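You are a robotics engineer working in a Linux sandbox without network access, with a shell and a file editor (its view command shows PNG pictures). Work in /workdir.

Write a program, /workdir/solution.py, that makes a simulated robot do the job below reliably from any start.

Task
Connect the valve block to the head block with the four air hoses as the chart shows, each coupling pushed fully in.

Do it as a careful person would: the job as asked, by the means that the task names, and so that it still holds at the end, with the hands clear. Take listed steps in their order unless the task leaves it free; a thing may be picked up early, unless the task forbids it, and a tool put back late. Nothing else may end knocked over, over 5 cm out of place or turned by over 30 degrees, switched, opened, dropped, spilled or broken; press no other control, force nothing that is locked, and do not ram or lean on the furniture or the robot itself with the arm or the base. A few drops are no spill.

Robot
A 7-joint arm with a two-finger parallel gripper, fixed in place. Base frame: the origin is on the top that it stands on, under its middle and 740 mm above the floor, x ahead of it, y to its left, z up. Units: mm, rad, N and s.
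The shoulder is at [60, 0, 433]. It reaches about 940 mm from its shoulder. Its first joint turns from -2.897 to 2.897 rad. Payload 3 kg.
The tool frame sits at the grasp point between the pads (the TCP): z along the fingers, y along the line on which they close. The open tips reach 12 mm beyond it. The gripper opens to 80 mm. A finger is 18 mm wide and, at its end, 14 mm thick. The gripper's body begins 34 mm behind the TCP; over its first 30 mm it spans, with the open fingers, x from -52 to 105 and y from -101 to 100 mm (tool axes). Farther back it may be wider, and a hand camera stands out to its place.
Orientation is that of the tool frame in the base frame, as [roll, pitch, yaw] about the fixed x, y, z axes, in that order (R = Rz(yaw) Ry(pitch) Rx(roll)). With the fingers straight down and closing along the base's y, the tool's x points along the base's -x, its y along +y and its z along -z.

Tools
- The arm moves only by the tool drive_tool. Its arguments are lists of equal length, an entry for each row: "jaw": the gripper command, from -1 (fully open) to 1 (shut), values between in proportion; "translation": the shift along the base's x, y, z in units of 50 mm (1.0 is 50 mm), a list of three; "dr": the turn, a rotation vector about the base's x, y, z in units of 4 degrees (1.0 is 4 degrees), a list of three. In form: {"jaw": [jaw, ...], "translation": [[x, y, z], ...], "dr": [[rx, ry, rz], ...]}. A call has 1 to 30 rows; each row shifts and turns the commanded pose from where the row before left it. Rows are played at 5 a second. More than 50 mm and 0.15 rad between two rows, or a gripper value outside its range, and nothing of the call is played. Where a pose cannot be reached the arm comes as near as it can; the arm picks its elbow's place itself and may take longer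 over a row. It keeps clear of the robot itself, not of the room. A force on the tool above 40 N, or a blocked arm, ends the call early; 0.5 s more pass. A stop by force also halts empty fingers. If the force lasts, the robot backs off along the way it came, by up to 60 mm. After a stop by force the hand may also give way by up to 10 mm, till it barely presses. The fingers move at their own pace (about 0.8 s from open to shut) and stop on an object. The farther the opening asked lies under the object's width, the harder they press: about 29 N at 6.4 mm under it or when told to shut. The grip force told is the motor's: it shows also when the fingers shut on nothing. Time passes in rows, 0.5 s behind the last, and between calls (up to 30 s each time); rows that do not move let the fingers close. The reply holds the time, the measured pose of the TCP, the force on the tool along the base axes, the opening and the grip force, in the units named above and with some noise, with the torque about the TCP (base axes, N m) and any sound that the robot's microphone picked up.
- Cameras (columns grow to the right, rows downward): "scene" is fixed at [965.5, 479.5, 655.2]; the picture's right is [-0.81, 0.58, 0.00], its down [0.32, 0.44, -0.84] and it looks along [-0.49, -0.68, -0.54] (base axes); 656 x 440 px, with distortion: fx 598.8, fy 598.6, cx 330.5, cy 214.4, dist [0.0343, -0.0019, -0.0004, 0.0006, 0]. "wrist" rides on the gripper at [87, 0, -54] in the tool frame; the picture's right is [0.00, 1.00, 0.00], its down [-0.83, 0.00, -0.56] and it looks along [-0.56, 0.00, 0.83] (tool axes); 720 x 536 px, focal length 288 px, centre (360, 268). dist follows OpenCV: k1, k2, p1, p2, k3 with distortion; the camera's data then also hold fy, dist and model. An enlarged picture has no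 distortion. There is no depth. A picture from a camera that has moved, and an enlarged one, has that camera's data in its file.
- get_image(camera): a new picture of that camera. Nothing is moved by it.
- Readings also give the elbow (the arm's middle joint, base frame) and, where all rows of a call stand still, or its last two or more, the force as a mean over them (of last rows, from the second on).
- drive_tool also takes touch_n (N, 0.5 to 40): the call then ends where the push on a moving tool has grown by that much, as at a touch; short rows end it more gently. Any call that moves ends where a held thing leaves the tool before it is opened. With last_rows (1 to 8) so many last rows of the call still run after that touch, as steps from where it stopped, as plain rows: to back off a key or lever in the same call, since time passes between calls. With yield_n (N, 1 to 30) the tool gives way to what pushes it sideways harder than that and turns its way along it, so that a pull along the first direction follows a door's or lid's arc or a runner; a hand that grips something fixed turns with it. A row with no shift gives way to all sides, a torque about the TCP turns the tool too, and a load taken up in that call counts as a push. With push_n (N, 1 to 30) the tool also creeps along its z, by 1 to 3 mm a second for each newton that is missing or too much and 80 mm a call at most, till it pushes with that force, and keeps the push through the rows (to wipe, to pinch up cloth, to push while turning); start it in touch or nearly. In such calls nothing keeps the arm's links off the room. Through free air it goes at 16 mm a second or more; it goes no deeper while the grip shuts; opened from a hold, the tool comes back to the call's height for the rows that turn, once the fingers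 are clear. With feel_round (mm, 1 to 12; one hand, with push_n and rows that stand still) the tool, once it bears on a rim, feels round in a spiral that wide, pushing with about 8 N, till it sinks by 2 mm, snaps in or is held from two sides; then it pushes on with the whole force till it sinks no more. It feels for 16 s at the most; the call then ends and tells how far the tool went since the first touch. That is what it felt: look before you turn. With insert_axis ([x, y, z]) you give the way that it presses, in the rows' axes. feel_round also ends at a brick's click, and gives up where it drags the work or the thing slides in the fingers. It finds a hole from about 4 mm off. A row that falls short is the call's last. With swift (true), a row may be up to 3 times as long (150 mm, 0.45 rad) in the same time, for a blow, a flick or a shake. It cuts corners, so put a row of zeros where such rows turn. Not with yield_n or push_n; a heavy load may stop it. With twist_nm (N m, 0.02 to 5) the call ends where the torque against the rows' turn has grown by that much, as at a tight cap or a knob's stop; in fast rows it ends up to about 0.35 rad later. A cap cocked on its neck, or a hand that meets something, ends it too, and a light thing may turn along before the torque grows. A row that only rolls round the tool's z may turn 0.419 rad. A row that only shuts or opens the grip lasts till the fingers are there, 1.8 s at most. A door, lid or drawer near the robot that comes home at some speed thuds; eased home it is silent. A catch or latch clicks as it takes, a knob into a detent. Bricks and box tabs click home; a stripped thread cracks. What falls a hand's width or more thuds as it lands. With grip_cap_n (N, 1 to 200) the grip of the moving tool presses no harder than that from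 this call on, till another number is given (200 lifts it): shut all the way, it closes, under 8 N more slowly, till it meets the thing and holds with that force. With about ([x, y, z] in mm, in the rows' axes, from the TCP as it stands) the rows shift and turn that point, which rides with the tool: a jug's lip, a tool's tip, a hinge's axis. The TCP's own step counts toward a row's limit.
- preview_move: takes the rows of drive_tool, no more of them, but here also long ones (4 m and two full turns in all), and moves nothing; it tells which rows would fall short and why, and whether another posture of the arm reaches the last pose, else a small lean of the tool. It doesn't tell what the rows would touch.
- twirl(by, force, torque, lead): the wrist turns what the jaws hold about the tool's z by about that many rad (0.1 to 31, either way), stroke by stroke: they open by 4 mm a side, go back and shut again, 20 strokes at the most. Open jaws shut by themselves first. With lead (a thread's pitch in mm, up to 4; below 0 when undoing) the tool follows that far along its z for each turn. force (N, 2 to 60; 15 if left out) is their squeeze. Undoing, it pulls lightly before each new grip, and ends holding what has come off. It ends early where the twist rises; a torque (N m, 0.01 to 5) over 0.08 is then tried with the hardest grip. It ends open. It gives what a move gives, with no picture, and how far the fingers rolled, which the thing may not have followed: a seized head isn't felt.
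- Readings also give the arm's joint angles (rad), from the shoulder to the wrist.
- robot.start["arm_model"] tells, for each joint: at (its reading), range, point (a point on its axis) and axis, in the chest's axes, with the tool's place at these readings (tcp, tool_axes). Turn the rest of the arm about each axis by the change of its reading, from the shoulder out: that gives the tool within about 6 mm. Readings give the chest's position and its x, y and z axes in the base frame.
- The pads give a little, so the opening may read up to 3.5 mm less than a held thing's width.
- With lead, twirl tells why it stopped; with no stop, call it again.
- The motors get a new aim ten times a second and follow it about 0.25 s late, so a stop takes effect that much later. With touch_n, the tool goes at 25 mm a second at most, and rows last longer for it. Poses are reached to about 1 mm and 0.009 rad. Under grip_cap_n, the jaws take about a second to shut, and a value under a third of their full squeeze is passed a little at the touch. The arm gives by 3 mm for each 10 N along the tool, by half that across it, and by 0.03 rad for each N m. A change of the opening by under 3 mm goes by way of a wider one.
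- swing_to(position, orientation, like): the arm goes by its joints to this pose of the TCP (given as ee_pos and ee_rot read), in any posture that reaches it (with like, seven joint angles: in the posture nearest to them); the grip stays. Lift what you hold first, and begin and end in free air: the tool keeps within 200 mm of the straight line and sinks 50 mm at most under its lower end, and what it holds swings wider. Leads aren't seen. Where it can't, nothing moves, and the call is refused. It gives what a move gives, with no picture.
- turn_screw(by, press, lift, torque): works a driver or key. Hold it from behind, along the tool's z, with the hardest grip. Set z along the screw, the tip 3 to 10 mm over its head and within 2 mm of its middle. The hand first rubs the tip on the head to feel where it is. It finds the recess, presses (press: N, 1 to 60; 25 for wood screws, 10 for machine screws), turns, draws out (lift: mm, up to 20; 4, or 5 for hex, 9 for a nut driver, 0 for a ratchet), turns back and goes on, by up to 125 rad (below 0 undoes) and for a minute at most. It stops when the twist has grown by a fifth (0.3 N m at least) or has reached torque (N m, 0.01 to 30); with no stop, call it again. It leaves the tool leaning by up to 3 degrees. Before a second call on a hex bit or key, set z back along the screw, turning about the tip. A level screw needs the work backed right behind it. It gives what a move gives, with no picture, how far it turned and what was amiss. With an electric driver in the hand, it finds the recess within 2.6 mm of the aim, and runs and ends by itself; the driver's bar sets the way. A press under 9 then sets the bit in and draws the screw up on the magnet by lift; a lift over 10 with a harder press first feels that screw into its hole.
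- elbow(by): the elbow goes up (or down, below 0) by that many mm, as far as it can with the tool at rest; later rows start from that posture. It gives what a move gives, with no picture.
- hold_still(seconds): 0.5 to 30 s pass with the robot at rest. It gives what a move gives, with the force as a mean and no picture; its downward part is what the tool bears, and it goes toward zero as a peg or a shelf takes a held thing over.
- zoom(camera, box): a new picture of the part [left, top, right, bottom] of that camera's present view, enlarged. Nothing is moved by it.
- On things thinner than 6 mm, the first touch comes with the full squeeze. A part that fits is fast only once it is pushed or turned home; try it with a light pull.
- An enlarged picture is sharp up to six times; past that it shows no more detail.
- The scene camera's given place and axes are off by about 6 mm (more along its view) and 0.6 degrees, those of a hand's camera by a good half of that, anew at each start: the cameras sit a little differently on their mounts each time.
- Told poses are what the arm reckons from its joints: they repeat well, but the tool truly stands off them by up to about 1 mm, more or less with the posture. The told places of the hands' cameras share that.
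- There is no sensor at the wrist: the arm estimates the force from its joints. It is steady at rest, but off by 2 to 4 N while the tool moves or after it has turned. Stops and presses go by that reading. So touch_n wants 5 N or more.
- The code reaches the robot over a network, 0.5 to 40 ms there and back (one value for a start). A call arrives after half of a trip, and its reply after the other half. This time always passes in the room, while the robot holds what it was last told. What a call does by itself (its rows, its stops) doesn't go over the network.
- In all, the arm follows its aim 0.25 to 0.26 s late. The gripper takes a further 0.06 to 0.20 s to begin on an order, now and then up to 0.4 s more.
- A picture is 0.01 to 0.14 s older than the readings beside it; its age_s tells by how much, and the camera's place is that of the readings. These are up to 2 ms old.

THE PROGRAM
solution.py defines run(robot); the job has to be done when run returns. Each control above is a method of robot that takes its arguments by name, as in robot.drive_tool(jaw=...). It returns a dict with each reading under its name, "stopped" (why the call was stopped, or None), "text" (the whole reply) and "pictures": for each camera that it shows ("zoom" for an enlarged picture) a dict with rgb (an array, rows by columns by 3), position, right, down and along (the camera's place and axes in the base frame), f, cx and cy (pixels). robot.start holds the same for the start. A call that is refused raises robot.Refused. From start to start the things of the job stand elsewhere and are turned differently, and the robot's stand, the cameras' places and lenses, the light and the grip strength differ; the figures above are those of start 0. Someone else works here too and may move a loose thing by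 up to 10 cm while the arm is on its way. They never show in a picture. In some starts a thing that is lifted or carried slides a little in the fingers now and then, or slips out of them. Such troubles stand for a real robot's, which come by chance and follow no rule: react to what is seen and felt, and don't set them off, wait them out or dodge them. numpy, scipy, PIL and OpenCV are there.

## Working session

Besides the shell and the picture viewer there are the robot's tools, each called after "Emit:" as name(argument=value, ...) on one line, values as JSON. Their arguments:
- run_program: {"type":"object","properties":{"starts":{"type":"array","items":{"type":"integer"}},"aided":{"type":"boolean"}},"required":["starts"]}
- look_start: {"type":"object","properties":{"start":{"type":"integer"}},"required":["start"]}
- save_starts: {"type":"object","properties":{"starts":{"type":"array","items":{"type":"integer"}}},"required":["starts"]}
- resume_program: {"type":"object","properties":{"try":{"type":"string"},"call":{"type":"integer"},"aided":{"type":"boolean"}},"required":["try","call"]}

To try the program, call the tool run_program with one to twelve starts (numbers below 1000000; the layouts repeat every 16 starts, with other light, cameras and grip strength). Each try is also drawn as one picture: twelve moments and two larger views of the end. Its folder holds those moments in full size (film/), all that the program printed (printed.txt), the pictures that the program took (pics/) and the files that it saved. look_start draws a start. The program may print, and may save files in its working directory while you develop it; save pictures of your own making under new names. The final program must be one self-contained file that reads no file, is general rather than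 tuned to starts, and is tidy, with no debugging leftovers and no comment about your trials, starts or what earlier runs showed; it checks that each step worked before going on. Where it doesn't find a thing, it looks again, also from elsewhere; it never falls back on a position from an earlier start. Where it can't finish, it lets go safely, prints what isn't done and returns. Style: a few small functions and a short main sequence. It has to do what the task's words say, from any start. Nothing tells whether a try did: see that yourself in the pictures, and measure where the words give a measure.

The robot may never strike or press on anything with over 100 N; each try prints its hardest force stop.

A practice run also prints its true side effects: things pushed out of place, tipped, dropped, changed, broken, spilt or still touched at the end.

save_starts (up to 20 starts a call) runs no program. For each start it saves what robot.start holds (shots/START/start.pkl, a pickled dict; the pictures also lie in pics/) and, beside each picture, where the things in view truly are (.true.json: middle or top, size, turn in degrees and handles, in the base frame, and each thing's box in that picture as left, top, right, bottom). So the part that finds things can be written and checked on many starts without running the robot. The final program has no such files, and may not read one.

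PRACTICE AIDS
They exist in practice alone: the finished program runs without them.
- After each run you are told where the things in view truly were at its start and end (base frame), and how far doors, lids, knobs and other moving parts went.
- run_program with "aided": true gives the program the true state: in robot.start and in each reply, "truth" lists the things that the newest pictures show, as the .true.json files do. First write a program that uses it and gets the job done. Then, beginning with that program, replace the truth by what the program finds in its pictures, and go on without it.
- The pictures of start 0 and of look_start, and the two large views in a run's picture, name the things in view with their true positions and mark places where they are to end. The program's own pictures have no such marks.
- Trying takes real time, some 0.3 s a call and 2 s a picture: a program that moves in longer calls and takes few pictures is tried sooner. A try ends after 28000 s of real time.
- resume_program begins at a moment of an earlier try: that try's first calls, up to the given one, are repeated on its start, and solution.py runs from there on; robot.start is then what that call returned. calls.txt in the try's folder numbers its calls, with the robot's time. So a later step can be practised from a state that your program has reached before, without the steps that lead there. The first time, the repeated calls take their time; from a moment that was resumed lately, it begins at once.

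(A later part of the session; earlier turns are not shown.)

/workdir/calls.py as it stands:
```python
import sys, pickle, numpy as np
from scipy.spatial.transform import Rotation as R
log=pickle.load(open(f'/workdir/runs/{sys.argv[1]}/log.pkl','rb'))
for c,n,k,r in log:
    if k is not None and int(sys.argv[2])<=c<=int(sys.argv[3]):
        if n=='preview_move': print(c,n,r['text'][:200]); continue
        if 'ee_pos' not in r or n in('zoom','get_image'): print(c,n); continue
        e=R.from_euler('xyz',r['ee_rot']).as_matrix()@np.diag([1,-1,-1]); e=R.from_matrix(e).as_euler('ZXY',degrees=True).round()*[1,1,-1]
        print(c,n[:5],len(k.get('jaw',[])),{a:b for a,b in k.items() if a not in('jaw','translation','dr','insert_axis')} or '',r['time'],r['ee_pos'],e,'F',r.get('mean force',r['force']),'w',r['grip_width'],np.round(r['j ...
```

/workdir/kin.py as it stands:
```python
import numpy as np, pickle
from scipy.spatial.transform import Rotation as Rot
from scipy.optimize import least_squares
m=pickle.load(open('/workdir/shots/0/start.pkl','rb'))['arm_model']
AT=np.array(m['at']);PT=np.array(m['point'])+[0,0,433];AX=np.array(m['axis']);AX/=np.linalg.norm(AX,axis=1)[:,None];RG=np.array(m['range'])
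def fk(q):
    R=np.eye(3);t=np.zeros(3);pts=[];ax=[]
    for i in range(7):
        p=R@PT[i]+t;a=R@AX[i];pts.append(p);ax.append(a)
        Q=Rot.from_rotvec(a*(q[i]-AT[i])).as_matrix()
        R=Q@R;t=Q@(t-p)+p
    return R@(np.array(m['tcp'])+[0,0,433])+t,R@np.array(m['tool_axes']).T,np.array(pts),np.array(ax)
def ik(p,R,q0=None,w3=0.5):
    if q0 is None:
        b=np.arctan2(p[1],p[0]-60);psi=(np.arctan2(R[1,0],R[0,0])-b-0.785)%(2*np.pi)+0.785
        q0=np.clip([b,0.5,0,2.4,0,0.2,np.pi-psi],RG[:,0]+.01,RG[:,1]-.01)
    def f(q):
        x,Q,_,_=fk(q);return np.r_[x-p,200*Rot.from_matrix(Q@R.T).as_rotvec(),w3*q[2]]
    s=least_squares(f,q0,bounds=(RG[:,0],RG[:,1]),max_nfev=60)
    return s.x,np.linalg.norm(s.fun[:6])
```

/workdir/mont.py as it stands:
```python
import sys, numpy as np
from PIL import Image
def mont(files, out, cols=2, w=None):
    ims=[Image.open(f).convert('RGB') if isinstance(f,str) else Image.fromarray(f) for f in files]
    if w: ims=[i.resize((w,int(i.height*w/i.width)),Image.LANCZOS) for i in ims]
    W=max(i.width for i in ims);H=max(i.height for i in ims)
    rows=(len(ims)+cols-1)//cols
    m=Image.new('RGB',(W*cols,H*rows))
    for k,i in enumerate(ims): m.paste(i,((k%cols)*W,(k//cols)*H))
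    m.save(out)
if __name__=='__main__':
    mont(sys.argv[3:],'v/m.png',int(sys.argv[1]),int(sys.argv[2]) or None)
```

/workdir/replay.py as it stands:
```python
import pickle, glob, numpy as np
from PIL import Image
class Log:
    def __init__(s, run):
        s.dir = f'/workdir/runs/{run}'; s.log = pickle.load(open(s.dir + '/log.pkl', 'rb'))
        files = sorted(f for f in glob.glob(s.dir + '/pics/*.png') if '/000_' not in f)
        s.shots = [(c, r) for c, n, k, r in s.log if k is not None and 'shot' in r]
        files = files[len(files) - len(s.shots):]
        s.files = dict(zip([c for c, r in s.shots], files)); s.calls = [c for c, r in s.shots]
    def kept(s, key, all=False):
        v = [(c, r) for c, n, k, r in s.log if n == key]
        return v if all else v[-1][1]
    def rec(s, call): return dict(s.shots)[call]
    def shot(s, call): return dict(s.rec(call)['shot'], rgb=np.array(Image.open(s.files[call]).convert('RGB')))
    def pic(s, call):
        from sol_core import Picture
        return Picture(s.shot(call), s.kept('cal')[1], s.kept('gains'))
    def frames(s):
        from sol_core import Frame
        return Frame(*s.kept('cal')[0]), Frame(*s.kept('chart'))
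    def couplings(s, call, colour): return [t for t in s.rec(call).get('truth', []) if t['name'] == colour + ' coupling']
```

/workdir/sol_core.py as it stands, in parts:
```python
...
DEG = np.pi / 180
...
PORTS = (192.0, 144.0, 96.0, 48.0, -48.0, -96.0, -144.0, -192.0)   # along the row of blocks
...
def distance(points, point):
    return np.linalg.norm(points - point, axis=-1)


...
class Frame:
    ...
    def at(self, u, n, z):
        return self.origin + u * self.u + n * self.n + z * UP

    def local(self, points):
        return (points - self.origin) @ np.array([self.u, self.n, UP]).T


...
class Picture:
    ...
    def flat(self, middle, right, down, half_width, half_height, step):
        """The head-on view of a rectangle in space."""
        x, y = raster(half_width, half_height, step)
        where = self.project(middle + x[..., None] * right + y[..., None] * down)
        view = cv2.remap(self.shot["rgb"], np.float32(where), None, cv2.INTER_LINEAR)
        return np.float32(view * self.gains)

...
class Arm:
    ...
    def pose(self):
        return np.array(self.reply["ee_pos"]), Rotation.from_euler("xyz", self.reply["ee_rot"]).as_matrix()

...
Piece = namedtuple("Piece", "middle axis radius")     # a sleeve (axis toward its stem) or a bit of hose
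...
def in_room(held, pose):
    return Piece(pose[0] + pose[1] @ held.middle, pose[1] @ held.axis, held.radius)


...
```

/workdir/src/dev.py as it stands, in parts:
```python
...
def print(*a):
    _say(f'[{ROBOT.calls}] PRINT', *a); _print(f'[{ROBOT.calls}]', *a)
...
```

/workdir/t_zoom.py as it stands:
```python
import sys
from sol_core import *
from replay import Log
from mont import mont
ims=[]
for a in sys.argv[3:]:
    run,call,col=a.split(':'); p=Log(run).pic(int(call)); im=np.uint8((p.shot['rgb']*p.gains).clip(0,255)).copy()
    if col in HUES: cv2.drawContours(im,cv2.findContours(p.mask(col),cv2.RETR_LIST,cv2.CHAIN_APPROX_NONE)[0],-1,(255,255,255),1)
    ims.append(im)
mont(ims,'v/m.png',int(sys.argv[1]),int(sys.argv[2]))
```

```bash
cd /workdir && cat > dv.sh <<'E'
#!/bin/bash
# dv.sh run from to
awk -v a=$2 -v b=$3 '{match($0,/\[[0-9]+/); n=substr($0,RSTART+1,RLENGTH-1)+0; if(n>=a&&n<=b) print}' /workdir/runs/$1/dev.txt | sed 's/  */ /g; s/ drive_tool\]/]/; s/grasp_for_port/grasp/; s/look_closely/close/; s/measure_hold/hold/; s/look_over/over/; s/\[ /[/g' | cut -c1-${4:-190}
E
chmod +x dv.sh; ./dv.sh 012_start0 235 336; echo; ./dv.sh 012_start1 265 278; python3 calls.py 012_start1 275 280 j
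```

```text
[236] close: 139,-103,16 h299 p-19 err [0.3 0.2 1.5] 13 tilt 62
[237] grasp: green 3 [3.8 4.4] 18.5 open 27.0
[244] hold: [5.9 0.8] -5.7 truth [5.8 -0.2 6.8] tilt 80
 [247] went: [1.8, -9.3, 2.2] sank
[251] hold: [11.5 -2.5] -7.6 truth [5.4 0.6 7. ] tilt 55
 [255] went: [1.6, -5.0, 1.5] sank
[259] hold: [7.4 -1.1] -10.9 truth [4.5 0.1 7. ] tilt 53
 [263] went: [-5.7, -3.2, 7.9]
[266] PRINT Trying again: the green coupling did not latch
 [267] stopped in row 2: touch
[279] over: r | y 96,37,24 h332 p3 | g 63,74,8 h261 p-1 | b -123,-182,9 h175 p3, 345,-210,9 h357 p4 chart [-62. -248.]
[280] grasp: green 3 [10.4 5.6] 0.9 open 33.0
[283] close: 62,72,7 h263 p1 err [0.5 2.4 -1. ] 1 tilt 88
[284] grasp: green 3 [10.5 7.2] -1.2 open 33.0
[293] hold: [16.1 5.8] 1.9 truth [16.8 1.6 6.2] tilt 87
 [296] went: [0.4, -13.1, 0.7]; heard: snap sank
[309] over: r | y 94,37,25 h319 p12 | g | b -123,-183,9 h175 p2, 346,-210,8 h356 p1 chart [-62. -248.]
[310] grasp: blue 4 [6. 6.] -12.6 open 33.0
[313] close: -122,-183,9 h177 p-0 err [-0. 0.2 0.7] -0 tilt 90
[314] grasp: blue 4 [6.3 8.3] -9.9 open 33.0
[323] hold: [8.9 9.1] -10.7 truth [10.7 0.6 8.9] tilt 91
 [326] went: [-0.1, -9.3, 0.6]; heard: snap sank
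 [332] REACH: row 3 (row 3: joint 5, 6 at its end (1 is at the shoulder); short by 38.0 mm and 0.087 rad)
[332] PRINT Trying again: a pose is out of reach
 [336] REACH: row 1 (row 1: joint 5, 6 at its end (1 is at the shoulder); short by 32.0 mm and 0.07 rad)
[336] PRINT Trying again: a pose is out of reach

[270] hold: [4.5 5.6] 0.3 truth [5.9 0.5 5.8] tilt 90
 [272] went: [-0.1, -9.8, 0.2]; heard: snap sank
 [277] REACH: row 2 (row 2: joint 6, 7 at its end (1 is at the shoulder); short by 8.0 mm and 0.0 rad)
 [278] REACH: row 1 (row 1: joint 6, 7 at its end (1 is at the shoulder); short by 30.0 mm and 0.035 rad)
[278] PRINT Trying again: a pose is out of reach
275 drive 1  399.2 [431.7, -46.5, 32.0] [-89.   0.  -0.] F [0.1, 0.24, 0.65] w 26.9 [ 2.55 -0.91 -2.5   2.31  1.62 -0.49 -3.38]
276 drive 3  400.3 [431.6, -46.3, 90.0] [-89.   0.   0.] F [-0.4, 0.6, 0.7] w 26.9 [ 2.42 -0.8  -2.35  2.33  1.84 -0.56 -3.6 ]
277 drive 4  401.3 [430.6, -45.4, 108.8] [-89.   0.   0.] F [0.2, 0.2, -1.0] w 26.9 [ 2.39 -0.76 -2.32  2.34  1.92 -0.57 -3.66]
278 drive 9  402.0 [435.5, -42.6, 115.2] [-89.   1.   1.] F [-0.6, -0.4, -0.6] w 26.9 [ 2.4  -0.75 -2.31  2.34  1.92 -0.58 -3.64]
279 drive 1  402.7 [435.4, -42.7, 115.1] [-89.   1.   1.] F [-0.32, -0.43, -0.54] w 26.9 [ 2.4  -0.75 -2.31  2.34  1.92 -0.58 -3.64]
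280 drive 1  403.4 [435.4, -42.7, 115.1] [-89.   1.   1.] F [-0.22, -0.37, -0.12] w 26.9 [ 2.4  -0.75 -2.31  2.34  1.92 -0.58 -3.64]
```

```bash
cd /workdir && cat > ins.py <<'E'
import sys, pickle, numpy as np, re
from sol_core import *
from replay import Log
for run in sys.argv[2:]:
    L=Log(run); b=L.frames()[0]; calls={c:(n,k,r) for c,n,k,r in L.log if k is not None}; holds=L.kept('hold',True); n_ok=0
    for c,(n,k,r) in calls.items():
        if 'feel_round' in k:
            hc,(col,h0,h1,pose)=[h for h in holds if h[0]<c][-1]
            P=lambda r:(np.array(r['ee_pos']),Rotation.from_euler('xyz',r['ee_rot']).as_matrix())
            s=in_room(Piece(*h1),P(r)); q=b.local(s.middle); port=int(np.argmin(abs(q[0]-np.array(PORTS))))
            snap='snap' in r['text']; n_ok+=snap
            if snap and sys.argv[1]!='all': continue
            T=[t for t in calls[hc][2].get('truth',[]) if t['name']==col+' coupling']; e=''
            if T:
                t=min(T,key=lambda t:distance(pose[0],t['centre'])); m=in_room(Piece(*h1),pose); e=f"err {b.local(m.middle+m.axis-t['centre']+b.origin).round(1)} p{np.arcsin(m.axis[2])/DEG:.0f}/{t['tilt']-90} yaw {(t['yaw']-b.angle/DEG+90)%180-90:.0f}"
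            went=re.findall(r'touch: (\[.*?\])',r['text'])
            print(run[9:],c,col[0],port,'snap' if snap else (r['stopped'] or '')[17:45],f"hold {h1[0][::2].round(1)} {np.arctan2(h1[1][2],h1[1][0])/DEG:.0f}",'end',(q-[PORTS[port],35,26]).round(1),*went,'gave %.1f'%((np.array(calls[c+1][2]['ee_pos'])-r['ee_pos'])@b.n),e)
    print(run,n_ok,'snaps')
E
python3 ins.py bad 012_start{0,1,2,5,7,11} | sed 's/  */ /g; s/\[ /[/g'; python3 ins.py all 012_start5 | sed 's/  */ /g; s/\[ /[/g'
```

```text
0 247 g 3 it sank and bears again, or hold [5.9 0.8] -6 end [2.3 7.3 2. ] [1.8, -9.3, 2.2] gave 4.0 err [-0.2 1. 6.2] p24/-10 yaw -4
0 255 g 3 it sank and bears again, or hold [11.5 -2.5] -8 end [2. 0.4 0.7] [1.6, -5.0, 1.5] gave 3.9 err [0.6 -7.9 9. ] p2/-35 yaw -15
0 263 g 3 hold [7.4 -1.1] -11 end [-4.7 2. 8.2] [-5.7, -3.2, 7.9] gave 1.9 err [0.1 -4.8 7.8] p4/-37 yaw -17
012_start0 7 snaps
012_start1 7 snaps
2 138 y 7 it sank and bears again, or hold [10.5 10. ] 4 end [4.1 -14.4 9.5] [3.9, -26.5, 10.6] gave 5.1 err [0.8 -1.7 2.5] p2/-12 yaw 25
2 145 y 7 it sank and bears again, or hold [8.2 12.1] -1 end [-0.1 -11.3 6.6] [0.5, -13.0, 6.5] gave 5.0 err [1.5 -4.1 6.3] p5/-41 yaw 52
2 152 y 7 it sank and bears again, or hold [6.5 13.4] 1 end [0.7 -10.1 5.9] [0.8, -12.2, 5.8] gave 4.7 err [1. -3.9 5.4] p-2/-49 yaw 55
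2 459 b 1 it sank and bears again, or hold [-4.2 13.3] -1 end [2.2 0.9 3. ] [2.6, -17.1, 2.8] gave 4.8 err [0.2 6.2 -2.8] p19/-11 yaw 3
2 466 b 1 hold [-6.1 20.6] 2 end [0. 2.5 1.4] [-0.3, 0.1, 1.1] gave 1.7 err [0.7 4.7 -4. ] p-3/-58 yaw 11
2 473 b 1 hold [-8.9 23.4] 14 end [-0. 2.4 1.4] [-0.6, 0.1, 1.4] gave 0.7 err [-0.3 4.9 -6. ] p-11/-67 yaw 11
012_start2 7 snaps
5 173 g 5 hold [3.3 8.3] 20 end [-1.2 11.2 0.6] [-1.8, -1.0, 0.5] gave 1.4 err [0.5 -0.7 3.7] p-1/-10 yaw 1
5 181 g 5 hold [-2.1 11.7] 22 end [-2.3 -2.9 3.2] [-2.5, -19.0, 3.0] gave 0.2 err [0.1 3.2 0.1] p-2/-15 yaw 2
012_start5 7 snaps
7 341 b 1 it sank and bears again, or hold [1.9 10.4] 9 end [2.2 -6.6 6. ] [2.9, -21.2, 6.4] gave 4.9 err [-0.4 1.9 1.2] p4/-7 yaw 3
7 349 b 1 it sank and bears again, or hold [0.4 9.6] -1 end [-0.7 -5.2 4.8] [-2.0, -23.0, 2.8] gave 5.1 err [-0.5 -3.2 7.2] p11/-46 yaw 26
7 355 b 1 it sank and bears again, or hold [-1.7 11.2] 5 end [0.4 -2.9 3.4] [0.5, -7.9, 2.2] gave 4.6 err [0.3 -1.8 4.1] p-6/-52 yaw 29
7 460 b 1 it sank and bears again, or hold [5.2 8.3] 5 end [0.4 8.4 3.1] [-0.3, -7.2, 2.5] gave 0.1 err [-0.1 2.9 0.6] p-10/-19 yaw 49
012_start7 8 snaps
11 323 g 3 it sank and bears again, or hold [4.6 6. ] 0 end [-0.1 5.1 0.7] [0.0, -4.2, 0.6] gave 5.1 err [0.1 -0.9 0.1] p0/0 yaw 0
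11 329 g 3 it sank and bears again, or hold [4.6 6. ] 0 end [-0. 5.3 0.2] [0.0, -3.9, 0.1] gave 4.4 err [-0.3 -1.3 0.2] p-0/0 yaw 0
11 336 g 3 it sank and bears again, or hold [4.2 5.9] -0 end [-0.2 5.5 0.7] [0.0, -3.4, 0.3] gave 4.5 err [0.4 -0.6 0.5] p1/1 yaw -1
11 392 g 3 hold [-8.9 -3.4] -180 end [1.3 13.7 -2. ] [1.1, -4.6, -1.9] gave 0.9 err [0.7 2. 9.2] p-29/-3 yaw 11
11 400 g 3 it sank and bears again, or hold [-16.5 -0.9] -171 end [0.5 2.9 4.2] [0.5, -5.3, 4.7] gave 5.3 err [0.5 -3.5 4.9] p10/22 yaw -67
11 408 g 3 it sank and bears again, or hold [-9.5 -0.3] 175 end [-0.7 13.2 -0.3] [-0.2, -3.8, 0.0] gave 5.1 err [-0. 3. 6.2] p-14/5 yaw -30
11 478 g 3 it sank and bears again, or hold [4.5 4.4] 7 end [1.2 5.8 0.3] [1.3, -11.6, 0.3] gave 5.3 err [0.6 -1.3 0.5] p0/0 yaw 1
11 485 g 3 it sank and bears again, or hold [4.5 4.4] 7 end [0.7 5.1 -0.6] [0.5, -12.6, -0.6] gave 4.8 err [-0.1 -1.6 0.6] p0/0 yaw -1
11 491 g 3 it sank and bears again, or hold [4.2 4.2] 5 end [-0.2 6.4 1. ] [-0.2, -3.3, 0.8] gave 4.1 err [0.5 -0.9 0.4] p2/1 yaw -5
012_start11 7 snaps
5 52 y 7 snap hold [1.9 8.6] 20 end [-0.4 0.1 0.4] [0.1, -9.4, 0.4] gave 2.1 err [-0. 1.2 0. ] p-7/-7 yaw -0
5 82 y 2 snap hold [5. 5.] -1 end [-0.3 -0.7 0.4] [0.0, -9.4, 0.4] gave 0.4 err [-0. 0.5 -0.1] p1/0 yaw -0
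5 114 r 6 snap hold [5. 5.3] -1 end [-0.6 -0.4 0.5] [-0.3, -6.4, 0.6] gave 1.5 err [0.5 -0. 0.3] p1/0 yaw -1
5 144 r 0 snap hold [4. 5.9] 0 end [-0.5 -0.5 0.7] [-0.1, -6.0, 0.1] gave 0.1 err [0.4 0.8 0.3] p0/0 yaw 1
5 173 g 5 hold [3.3 8.3] 20 end [-1.2 11.2 0.6] [-1.8, -1.0, 0.5] gave 1.4 err [0.5 -0.7 3.7] p-1/-10 yaw 1
5 181 g 5 hold [-2.1 11.7] 22 end [-2.3 -2.9 3.2] [-2.5, -19.0, 3.0] gave 0.2 err [0.1 3.2 0.1] p-2/-15 yaw 2
5 236 g 3 snap hold [5.1 6.1] -1 end [-0.5 -0.2 0.7] [-0.2, -6.3, 0.3] gave 0.5 err [0.5 0.8 0.5] p1/1 yaw -0
5 328 b 4 snap hold [5.2 5.7] -1 end [-0.5 -0.3 0.7] [-0.3, -6.0, 0.3] gave 1.1 err [-0.1 0.4 0.7] p1/1 yaw -1
5 380 b 1 snap hold [3.4 5.3] 16 end [-0.2 0. 0.2] [0.3, -10.5, 0.3] gave 1.9 err [0.4 0.9 -0. ] p-1/-1 yaw -1
012_start5 7 snaps
```

```bash
cd /workdir && cat > top.py <<'E'
import sys
from sol_core import *
from replay import Log
from mont import mont
ims=[]
for a in sys.argv[3:]:
    if 'start' in a: L=Log(a); b=L.frames()[0]; sc=[c for c,_ in L.kept('scene',True)]; name=a[9:]; continue
    for c in (sc if a=='all' else [min(sc,key=lambda c:abs(c-int(a)))]):
        k=[x for x in L.calls if x<=c][-4]; w=int(sys.argv[2])
        im=L.pic(k).flat(b.at(40,-30,20),-b.u,b.n,370,250,740/w); im=np.uint8((im*(75/np.median(im))).clip(0,255)).copy()
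        cv2.putText(im,f'{name}:{c}',(4,14),0,.5,(255,255,255),1); ims.append(im)
mont(ims,'v/m.png',int(sys.argv[1]))
E
python3 top.py 4 400 012_start0 130 230 309 012_start1 260 012_start11 310 350 517 012_start2 120 440 490 012_start7 330 481; python3 -c "
from kin import *; print(RG)"; for s in 0 1 2 5 7 11; do python3 calls.py 012_start$s 0 600 j | grep -B2 swing | grep -v get_ | grep -v '^--' | head -2; done
```

```text
[[-2.86234  2.86234]
 [-1.72788  1.72788]
 [-2.86234  2.86234]
 [ 0.10472  3.03687]
 [-2.86234  2.86234]
 [-0.57596  3.12414]
 [-3.64774  2.07694]]
36 drive 5  41.2 [584.9, -105.7, 328.7] [-90.   0.  48.] F [0.6, -0.4, -3.4] w 80.0 [ 1.02  0.3  -1.04  2.25 -0.77  0.9  -1.03]
38 swing 0 {'position': [584.9, -105.7, 328.7], 'orientation': [-3.141, -0.835, -1.569], 'like': [np.float64(-0.1991162926505993), 0, 0, 2.25, -0.773, 0.901, -1.03]} 44.9 [584.9, -105.8, 328.6] [-90.  -0.  48.] F [-2.4, 1.1, -3.6] w 80.0 [ 0.03  0.17 -0.    2.22 -1.    1.08 -0.9 ]
35 drive 5  41.2 [631.9, -106.3, 329.0] [-90.  -0.  48.] F [4.2, 0.7, -2.4] w 80.1 [-0.42  0.32  0.48  2.04 -1.1   1.2  -0.89]
37 swing 0 {'position': [631.9, -106.3, 329.0], 'orientation': [-3.142, -0.836, -1.567], 'like': [np.float64(-0.18314540966475154), 0, 0, 2.044, -1.1, 1.203, -0.887]} 44.1 [631.9, -106.6, 329.0] [-90.  -0.  48.] F [4.0, 0.3, -2.8] w 80.1 [ 0.02  0.28  0.    2.06 -0.98  1.1  -0.94]
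35 drive 5  42.7 [634.3, -107.6, 328.8] [-90.  -0.  48.] F [-1.5, -2.0, 2.4] w 80.0 [ 0.71  0.37 -0.74  2.08 -0.75  0.94 -1.07]
37 swing 0 {'position': [634.3, -107.6, 328.8], 'orientation': [3.141, -0.836, -1.567], 'like': [np.float64(-0.18492289333403994), 0, 0, 2.075, -0.754, 0.939, -1.068]} 45.9 [634.0, -107.7, 328.7] [-90.   0.  48.] F [-0.3, -2.0, -0.1] w 80.0 [ 0.03  0.29 -0.    2.05 -0.98  1.1  -0.94]
64 drive 5  85.0 [591.6, 11.4, 330.4] [-90.  -0.  48.] F [-1.4, 0.9, -1.0] w 26.9 [ 0.67  0.24 -0.43  2.13 -0.78  1.17 -0.87]
66 swing 0 {'position': [591.6, 11.4, 330.4], 'orientation': [3.138, -0.836, -1.567], 'like': [np.float64(0.020596475520707855), 0, 0, 2.129, -0.78, 1.171, -0.874]} 88.0 [591.8, 11.5, 330.5] [-90.   0.  48.] F [1.5, 1.1, 0.2] w 26.9 [ 0.15  0.23  0.12  2.12 -0.88  1.25 -0.81]
166 drive 5  230.1 [632.1, -69.4, 330.4] [-90.   0.  48.] F [0.7, 1.9, 0.3] w 27.4 [ 0.5   0.31 -0.44  2.05 -0.83  1.06 -0.97]
168 swing 0 {'position': [632.1, -69.4, 330.4], 'orientation': [-3.136, -0.832, -1.58], 'like': [np.float64(-0.12185296929902224), 0, 0, 2.053, -0.826, 1.065, -0.974]} 232.7 [632.3, -69.6, 330.3] [-90.   0.  47.] F [0.2, 2.9, 0.5] w 27.4 [ 0.14  0.29 -0.06  2.04 -0.92  1.14 -0.92]
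35 drive 5  42.1 [635.0, -109.6, 329.1] [-90.  -0.  48.] F [3.1, -0.2, -4.1] w 80.0 [ 0.79  0.41 -0.84  2.08 -0.7   0.92 -1.1 ]
37 swing 0 {'position': [635.0, -109.6, 329.1], 'orientation': [3.138, -0.838, -1.569], 'like': [np.float64(-0.1853903106011093), 0, 0, 2.075, -0.7, 0.916, -1.101]} 45.5 [635.0, -109.8, 328.9] [-90.   0.  48.] F [3.2, 0.8, -3.3] w 80.0 [ 0.03  0.29 -0.01  2.04 -0.98  1.1  -0.94]
```

View /workdir/v/m.png

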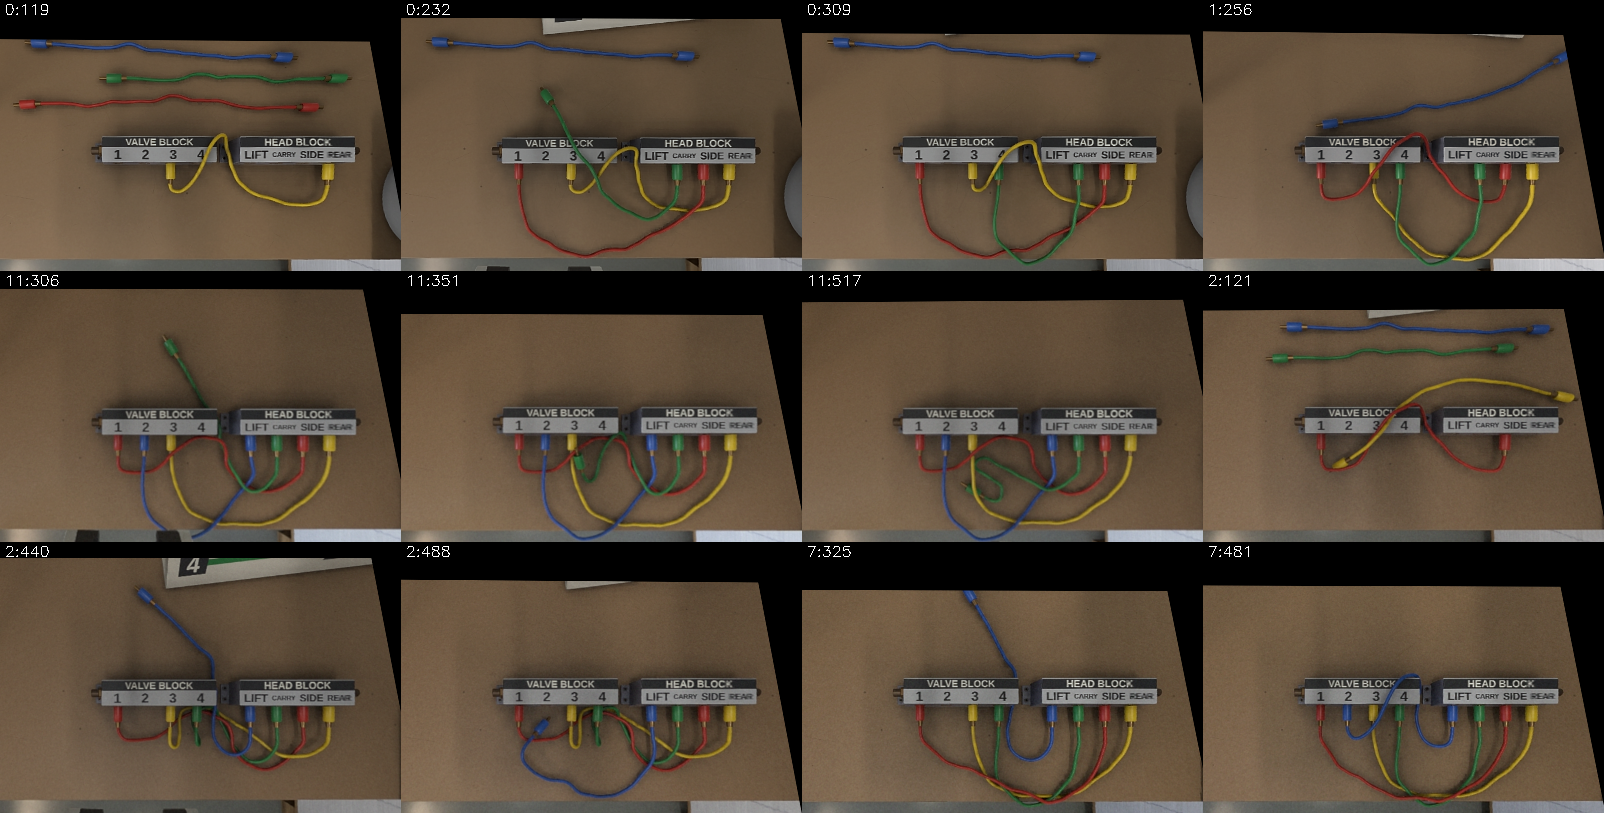

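```bash
cd /workdir && ./dv.sh 012_start2 30 136 150 | grep -v '^ \['; ./dv.sh 012_start5 155 180 120; ./dv.sh 012_start7 320 340 120;  ./dv.sh 012_start2 440 457 120; python3 - <<'E'
from replay import Log
import os
a=[]
for run,c in (('0',237),('0',247),('2',138),('2',459),('5',173),('7',341),('7',460),('11',392)):
    L=Log('012_start'+run); a.append(f'012_start{run}:{max(x for x in L.calls if x<c)}:no')
print(a); os.system('python3 t_zoom.py 4 400 '+' '.join(a))
E
```

```text
[37] over: r -165,-93,9 h186 p5, 368,-24,9 h8 p5 | y -308,-63,8 h181 p0, 186,-101,8 h342 p-1 | g -157,-143,8 h182 p0, 271,-124,9 h3 p2 | b -225,-180,8
[37] grasp: red 6 none
[38] clearing_move: [-113. -86. 13.] by [-50. -20. 0.]
[57] over: r -216,-114,8 h188 p0, 316,-30,10 h7 p3 | y -309,-69,9 h184 p3, 185,-108,10 h350 p4 | g -156,-143,9 h182 p3, 271,-124,10 h4 p4 | b -223,-17
[58] grasp: red 6 [5. 6.1] 0.0 open 27.0
[63] close: -215,-113,9 h188 p-0 err [-0.1 -0.5 0.7] 0 tilt 90
[64] grasp: red 6 [5. 5.4] 0.1 open 27.0
[73] hold: [5.9 6.4] 0.4 truth [6.1 -0.3 6.4] tilt 90
[89] over: r 276,-57,9 h1 p2 | y -297,-63,8 h185 p1, 196,-69,8 h345 p0 | g -156,-143,9 h181 p5, 272,-125,9 h3 p2 | b -224,-179,9 h178 p3, 245,-184,9 h
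[90] grasp: red 0 [5.1 5.6] -2.3 open 27.0
[95] close: 274,-58,9 h1 p-0 err [0. -1.3 0.6] -0 tilt 90
[96] grasp: red 0 [5. 5.5] 0.0 open 27.0
[105] hold: [6. 7.5] -0.1 truth [6.7 0.1 7.5] tilt 90
[121] over: r | y -269,-50,9 h167 p4, 156,76,17 h32 p-26 | g -156,-143,9 h181 p3, 271,-124,9 h4 p5 | b -222,-178,10 h176 p7, 244,-183,10 h2 p6 chart [
[122] grasp: yellow 7 [0.1 10.4] 26.2 open 33.0
[126] close: -268,-51,11 h168 p13 err [-0. -0.9 3.7] 3 tilt 91
[127] grasp: yellow 7 [8.5 8.4] 6.6 open 33.0
[134] hold: [10.5 10. ] 4.3 truth [9.6 0.2 12.5] tilt 78
[157] over: r | y | g -281,-135,9 h177 p0, 146,-154,10 h359 p4 | b -176,-165,11 h173 p5, 290,-207,8 h355 p1 chart [-70. 
[158] grasp: green 5 [0.3 9.5] 30.0 open 27.0
[162] close: -278,-135,8 h177 p11 err [2. 0.9 0.2] -0 tilt 90
[163] grasp: green 5 [0.2 10.5] 19.3 open 27.0
[170] hold: [3.3 8.3] 19.9 truth [2.4 0.5 11.8] tilt 80
 [173] went: [-1.8, -1.0, 0.5]
[177] hold: [-2.1 11.7] 22.0 truth [1.8 0.1 13.3] tilt 75
[325] over: r | y | g | b 100,-194,9 h301 p4 chart [37. -257.]
[326] grasp: blue 1 [2.2 9. ] 16.4 open 27.0
[330] close: 98,-193,12 h301 p7 err [-0. 0.1 4.3] -1 tilt 90
[331] grasp: blue 1 [3.5 5.9] 12.6 open 27.0
[338] hold: [1.9 10.4] 9.0 truth [4.5 -0.4 12.2] tilt 83
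[440] over: r | y 96,41,26 h304 p22 | g | b 142,-188,8 h318 p-1 chart [-106. -227.]
[441] grasp: blue 1 [4.6 12.8] 31.2 open 33.0
[446] close: 141,-187,9 h318 p12 err [-1.3 0.2 0.7] -0 tilt 90
[447] grasp: blue 1 [0.3 10. ] 17.6 open 33.0
[455] hold: [-4.2 13.3] -1.2 truth [3.6 0.2 12.5] tilt 79
['012_start0:236:no', '012_start0:244:no', '012_start2:134:no', '012_start2:455:no', '012_start5:170:no', '012_start7:338:no', '012_start7:457:no', '012_start11:388:no']
```

View /workdir/v/m.png

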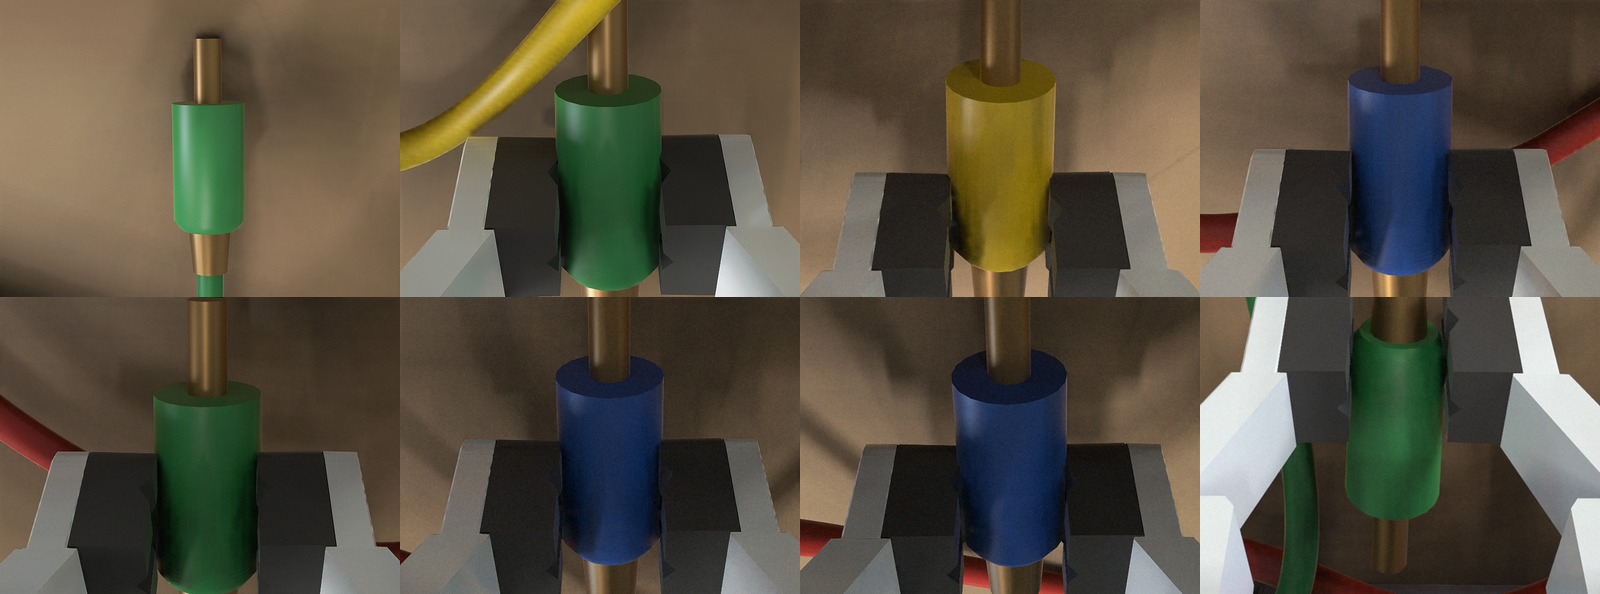

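```bash
cd /workdir && cat build.sh && cat src/a_base.py src/b_arm.py
```

```text
#!/bin/bash
# build.sh [extra run part]
cd /workdir
cat src/a_base.py src/b_arm.py src/c_survey.py src/d_hoses.py src/e_plan.py src/f_act.py > sol_core.py
cat sol_core.py $1 src/dev.py > solution.py
python3 -c "import solution"
"""Connect the valve block to the head block with four air hoses, as the chart shows.

The hand camera finds the blocks and the chart, reads the chart and locates the
couplings. Each coupling is picked up by its sleeve, measured in the fingers, pushed
into its port and tried with a light pull. Lengths are in mm, in the base frame.
"""
from collections import namedtuple
from contextlib import suppress
from functools import lru_cache
from itertools import product

import cv2
import numpy as np
from scipy.optimize import least_squares, linear_sum_assignment
from scipy.spatial import cKDTree
from scipy.spatial.transform import Rotation

DEG = np.pi / 180
UP = np.array([0.0, 0.0, 1.0])
SHOULDER = np.array([60.0, 0.0, 0.0])

BLOCK_TOP, BLOCK_FACE, PORT_HEIGHT = 46.0, 22.0, 26.0
PORTS = (192.0, 144.0, 96.0, 48.0, -48.0, -96.0, -144.0, -192.0)   # along the row of blocks
CHART_SLOPE, CHART_ROWS = 62 * DEG, (201.5, 149.0, 96.5, 44.0)
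CHART_NAMES = ((-163.5, 24.5), (133.0, 54.0))                       # middle, half width
SLEEVE_RADIUS, SLEEVE_HALF, STEM, HOSE_RADIUS = 8.0, 13.0, 14.0, 3.0
RIMS = ((-25, 4.0), (-13, 7.95), (13, 7.95), (13, 3.0), (27, 3.0))  # place along a coupling, radius
CARRY_HEIGHT, STAND_OFF = 90.0, 38.0
HUES = {"red": (0, 11, 0.5), "yellow": (50, 12, 0.62),              # hue, tolerance, saturation
        "green": (135, 40, 0.33), "blue": (218, 16, 0.45)}


class Setback(Exception):
    """A step did not work out."""


# ---------------------------------------------------------------- geometry

def unit(v):
    return v / np.linalg.norm(v, axis=-1, keepdims=True)


def distance(points, point):
    return np.linalg.norm(points - point, axis=-1)


def heading(angle):
    return np.array([np.cos(angle), np.sin(angle), 0.0])


def bearing(v):
    return np.arctan2(v[1], v[0])


def attitude(yaw, pitch=0.0):
    """Tool axes with the fingers down and the camera toward yaw; pitch leans the hand back."""
    return Rotation.from_euler("ZXY", [yaw, np.pi, pitch]).as_matrix()


def raster(half_width, half_height, step):
    return np.meshgrid(*[np.arange(-round(h / step), round(h / step) + 1) * step
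                         for h in (half_width, half_height)])


class Frame:
    """Where a thing stands on the table: u runs along it, n out of its front."""

    def __init__(self, x, y, angle):
        self.origin, self.angle = np.array([x, y, 0.0]), angle
        self.u, self.n = heading(angle), heading(angle + 90 * DEG)

    def at(self, u, n, z):
        return self.origin + u * self.u + n * self.n + z * UP

    def local(self, points):
        return (points - self.origin) @ np.array([self.u, self.n, UP]).T


def port_place(blocks, port):
    return blocks.at(PORTS[port], BLOCK_FACE, PORT_HEIGHT)


def chart_face(chart, right, up):
    """A point on the chart's leaning face, and the face's right and down directions."""
    rise = np.sin(CHART_SLOPE) * UP - np.cos(CHART_SLOPE) * chart.n
    return chart.origin - right * chart.u + up * rise, -chart.u, -rise


class Picture:
    """A picture of the hand camera, corrected for the camera's mount and colour cast."""

    def __init__(self, shot, mount, gains):
        told = np.array([shot["right"], shot["down"], shot["along"]]).T
        self.shot, self.f, self.centre = shot, shot["f"], np.array([shot["cx"], shot["cy"]])
        self.eye = shot["position"] + told @ mount[:3]
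        self.axes = told @ Rotation.from_rotvec(mount[3:]).as_matrix()
        self.gains = gains

    def project(self, points):
        seen = (points - self.eye) @ self.axes
        return self.centre + self.f * seen[..., :2] / np.maximum(seen[..., 2:], 1.0)

    def rays(self, pixels):
        return unit(((pixels - self.centre) / self.f) @ self.axes[:, :2].T + self.axes[:, 2])

    def pixel_size(self, point):
        return (point - self.eye) @ self.axes[:, 2] / self.f

    def flat(self, middle, right, down, half_width, half_height, step):
        """The head-on view of a rectangle in space."""
        x, y = raster(half_width, half_height, step)
        where = self.project(middle + x[..., None] * right + y[..., None] * down)
        view = cv2.remap(self.shot["rgb"], np.float32(where), None, cv2.INTER_LINEAR)
        return np.float32(view * self.gains)

    def mask(self, colour):
        return coloured(cv2.GaussianBlur(np.float32(self.shot["rgb"] * self.gains), (0, 0), 0.6), colour)


def coloured(rgb, colour):
    hue, tolerance, saturation = HUES[colour]
    h, s, v = cv2.split(cv2.cvtColor(rgb, cv2.COLOR_RGB2HSV))
    return np.uint8((abs((h - hue + 180) % 360 - 180) < tolerance) & (s > saturation) & (s * v > 14))


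# ---------------------------------------------------------------- the arm

def unwound(position, axes):
    """A pose as position, lean and yaw, with the yaw inside the range of the wrist."""
    lean = Rotation.align_vectors(axes[:, 2], -UP)[0]
    lowest = bearing(position - SHOULDER) + 55 * DEG
    yaw = lowest + (bearing(lean.inv().apply(axes[:, 0])) - lowest) % (2 * np.pi)
    return np.r_[position, lean.as_rotvec(), yaw]


def turns_of(way):
    return Rotation.from_rotvec(way[:, 3:6]) * Rotation.from_rotvec(way[:, 6:] * UP)


def outward(position):
    """The position, moved away from the robot if the upright hand needs that."""
    radial = (position - SHOULDER) * [1, 1, 0]
    return position + unit(radial) * max(0, 300 - np.linalg.norm(radial))


def backed(pose, by):
    """The pose drawn back along the fingers."""
    return pose[0] - by * pose[1][:, 2], pose[1]


def rows_along(poses, step, turn):
    """The rows of drive_tool that lead through these poses."""
    rows = []
    for start, end in zip(poses, poses[1:]):
        a, b = unwound(*start), unwound(*end)
        count = int(max(np.linalg.norm((b - a)[:3]) / step, np.linalg.norm((b - a)[3:]) / turn)) + 1
        way = np.linspace(a, b, count + 1)
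        turns = turns_of(way)
        rows += list(np.c_[np.diff(way[:, :3], axis=0) / 50,
                           (turns[1:] * turns[:-1].inv()).as_rotvec() / (4 * DEG)])
    return np.array(rows)


class Arm:
    """The robot with its commanded pose, its last readings and its camera's corrections."""

    def __init__(self, robot):
        self.robot, self.reply, self.opening = robot, robot.start, 80.0
        self.aim = self.pose()
        self.mount, self.gains = np.zeros(6), np.ones(3)
        self.home = self.aim

    def pose(self):
        return np.array(self.reply["ee_pos"]), Rotation.from_euler("xyz", self.reply["ee_rot"]).as_matrix()

    def force(self):
        return np.array(self.reply.get("mean force", self.reply["force"]))

    def arguments(self, rows):
        return dict(jaw=[1 - self.opening / 40] * len(rows),
                    translation=rows[:, :3].tolist(), dr=rows[:, 3:].tolist())

    def reaches(self, *poses):
        rows = rows_along([self.aim, *poses], 150, 0.6)
        return "fall short" not in self.robot.preview_move(**self.arguments(rows[:30]))["text"]

    def move(self, *poses, step=40.0, rest=0, **options):
        """Go through the poses; False if the arm was stopped or fell short."""
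        rows = np.vstack([rows_along([self.aim, *poses], step, 0.13), np.zeros((rest, 6))])
        for first in range(0, len(rows), 30):
            self.reply = self.robot.drive_tool(**self.arguments(rows[first:first + 30]), **options)
            if self.reply["stopped"] or "out of reach" in self.reply["text"]:
                self.aim = self.pose()
                return False
        self.aim = poses[-1]
        return True

    def settle(self, pose, step):
        """Go to a pose in free air and take out what the arm misses it by."""
        for _ in range(3):
            self.go(pose, step=step, rest=1)
            self.aim = self.pose()
            if distance(self.aim[0], pose[0]) < 0.7:
                break

    def go(self, *poses, **options):
        if not self.move(*poses, **options):
            raise Setback(self.reply["stopped"] or "a pose is out of reach")

    def travel(self, *poses, **options):
        """Go to the first pose in a bow that keeps off the robot, then through the others."""
        start, end = unwound(*self.aim), unwound(*poses[0])
        halfway = (start + end) / 2
        halfway[2] = max(start[2], end[2])
        self.go((outward(halfway[:3]), turns_of(halfway[None])[0].as_matrix() @ attitude(0)), *poses, **options)

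    def shift(self, by, **options):
        return self.move((self.aim[0] + by, self.aim[1]), **options)

    def grip(self, opening):
        self.opening = opening
        self.move(self.aim)
        return self.reply["grip_width"]

    def straighten(self):
        """Bring the elbow back over the arm if it has swung to one side."""
        joints = self.reply["joint angles"]
        if abs(joints[2]) > 0.4:
            with suppress(self.robot.Refused):
                self.reply = self.robot.swing_to(position=self.reply["ee_pos"], orientation=self.reply["ee_rot"],
                                                 like=[bearing(self.aim[0] - SHOULDER), 0, 0, *joints[3:]])
                self.aim = self.pose()

    def picture(self):
        return Picture(self.robot.get_image(camera="wrist")["pictures"]["wrist"], self.mount, self.gains)

    def close_up(self, point):
        """An enlarged picture of the hand camera round a point."""
        position, axes = self.pose()
        at_home = self.home[0] + self.home[1] @ axes.T @ (point - position)
        first = Picture(self.robot.start["pictures"]["wrist"], self.mount, self.gains)
        half = np.array([86, 64])
        middle = np.clip(first.project(at_home), half, 2 * first.centre - half)
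        box = np.r_[middle - half, middle + half].astype(int).tolist()
        return Picture(self.robot.zoom(camera="wrist", box=box)["pictures"]["zoom"], self.mount, self.gains)
```

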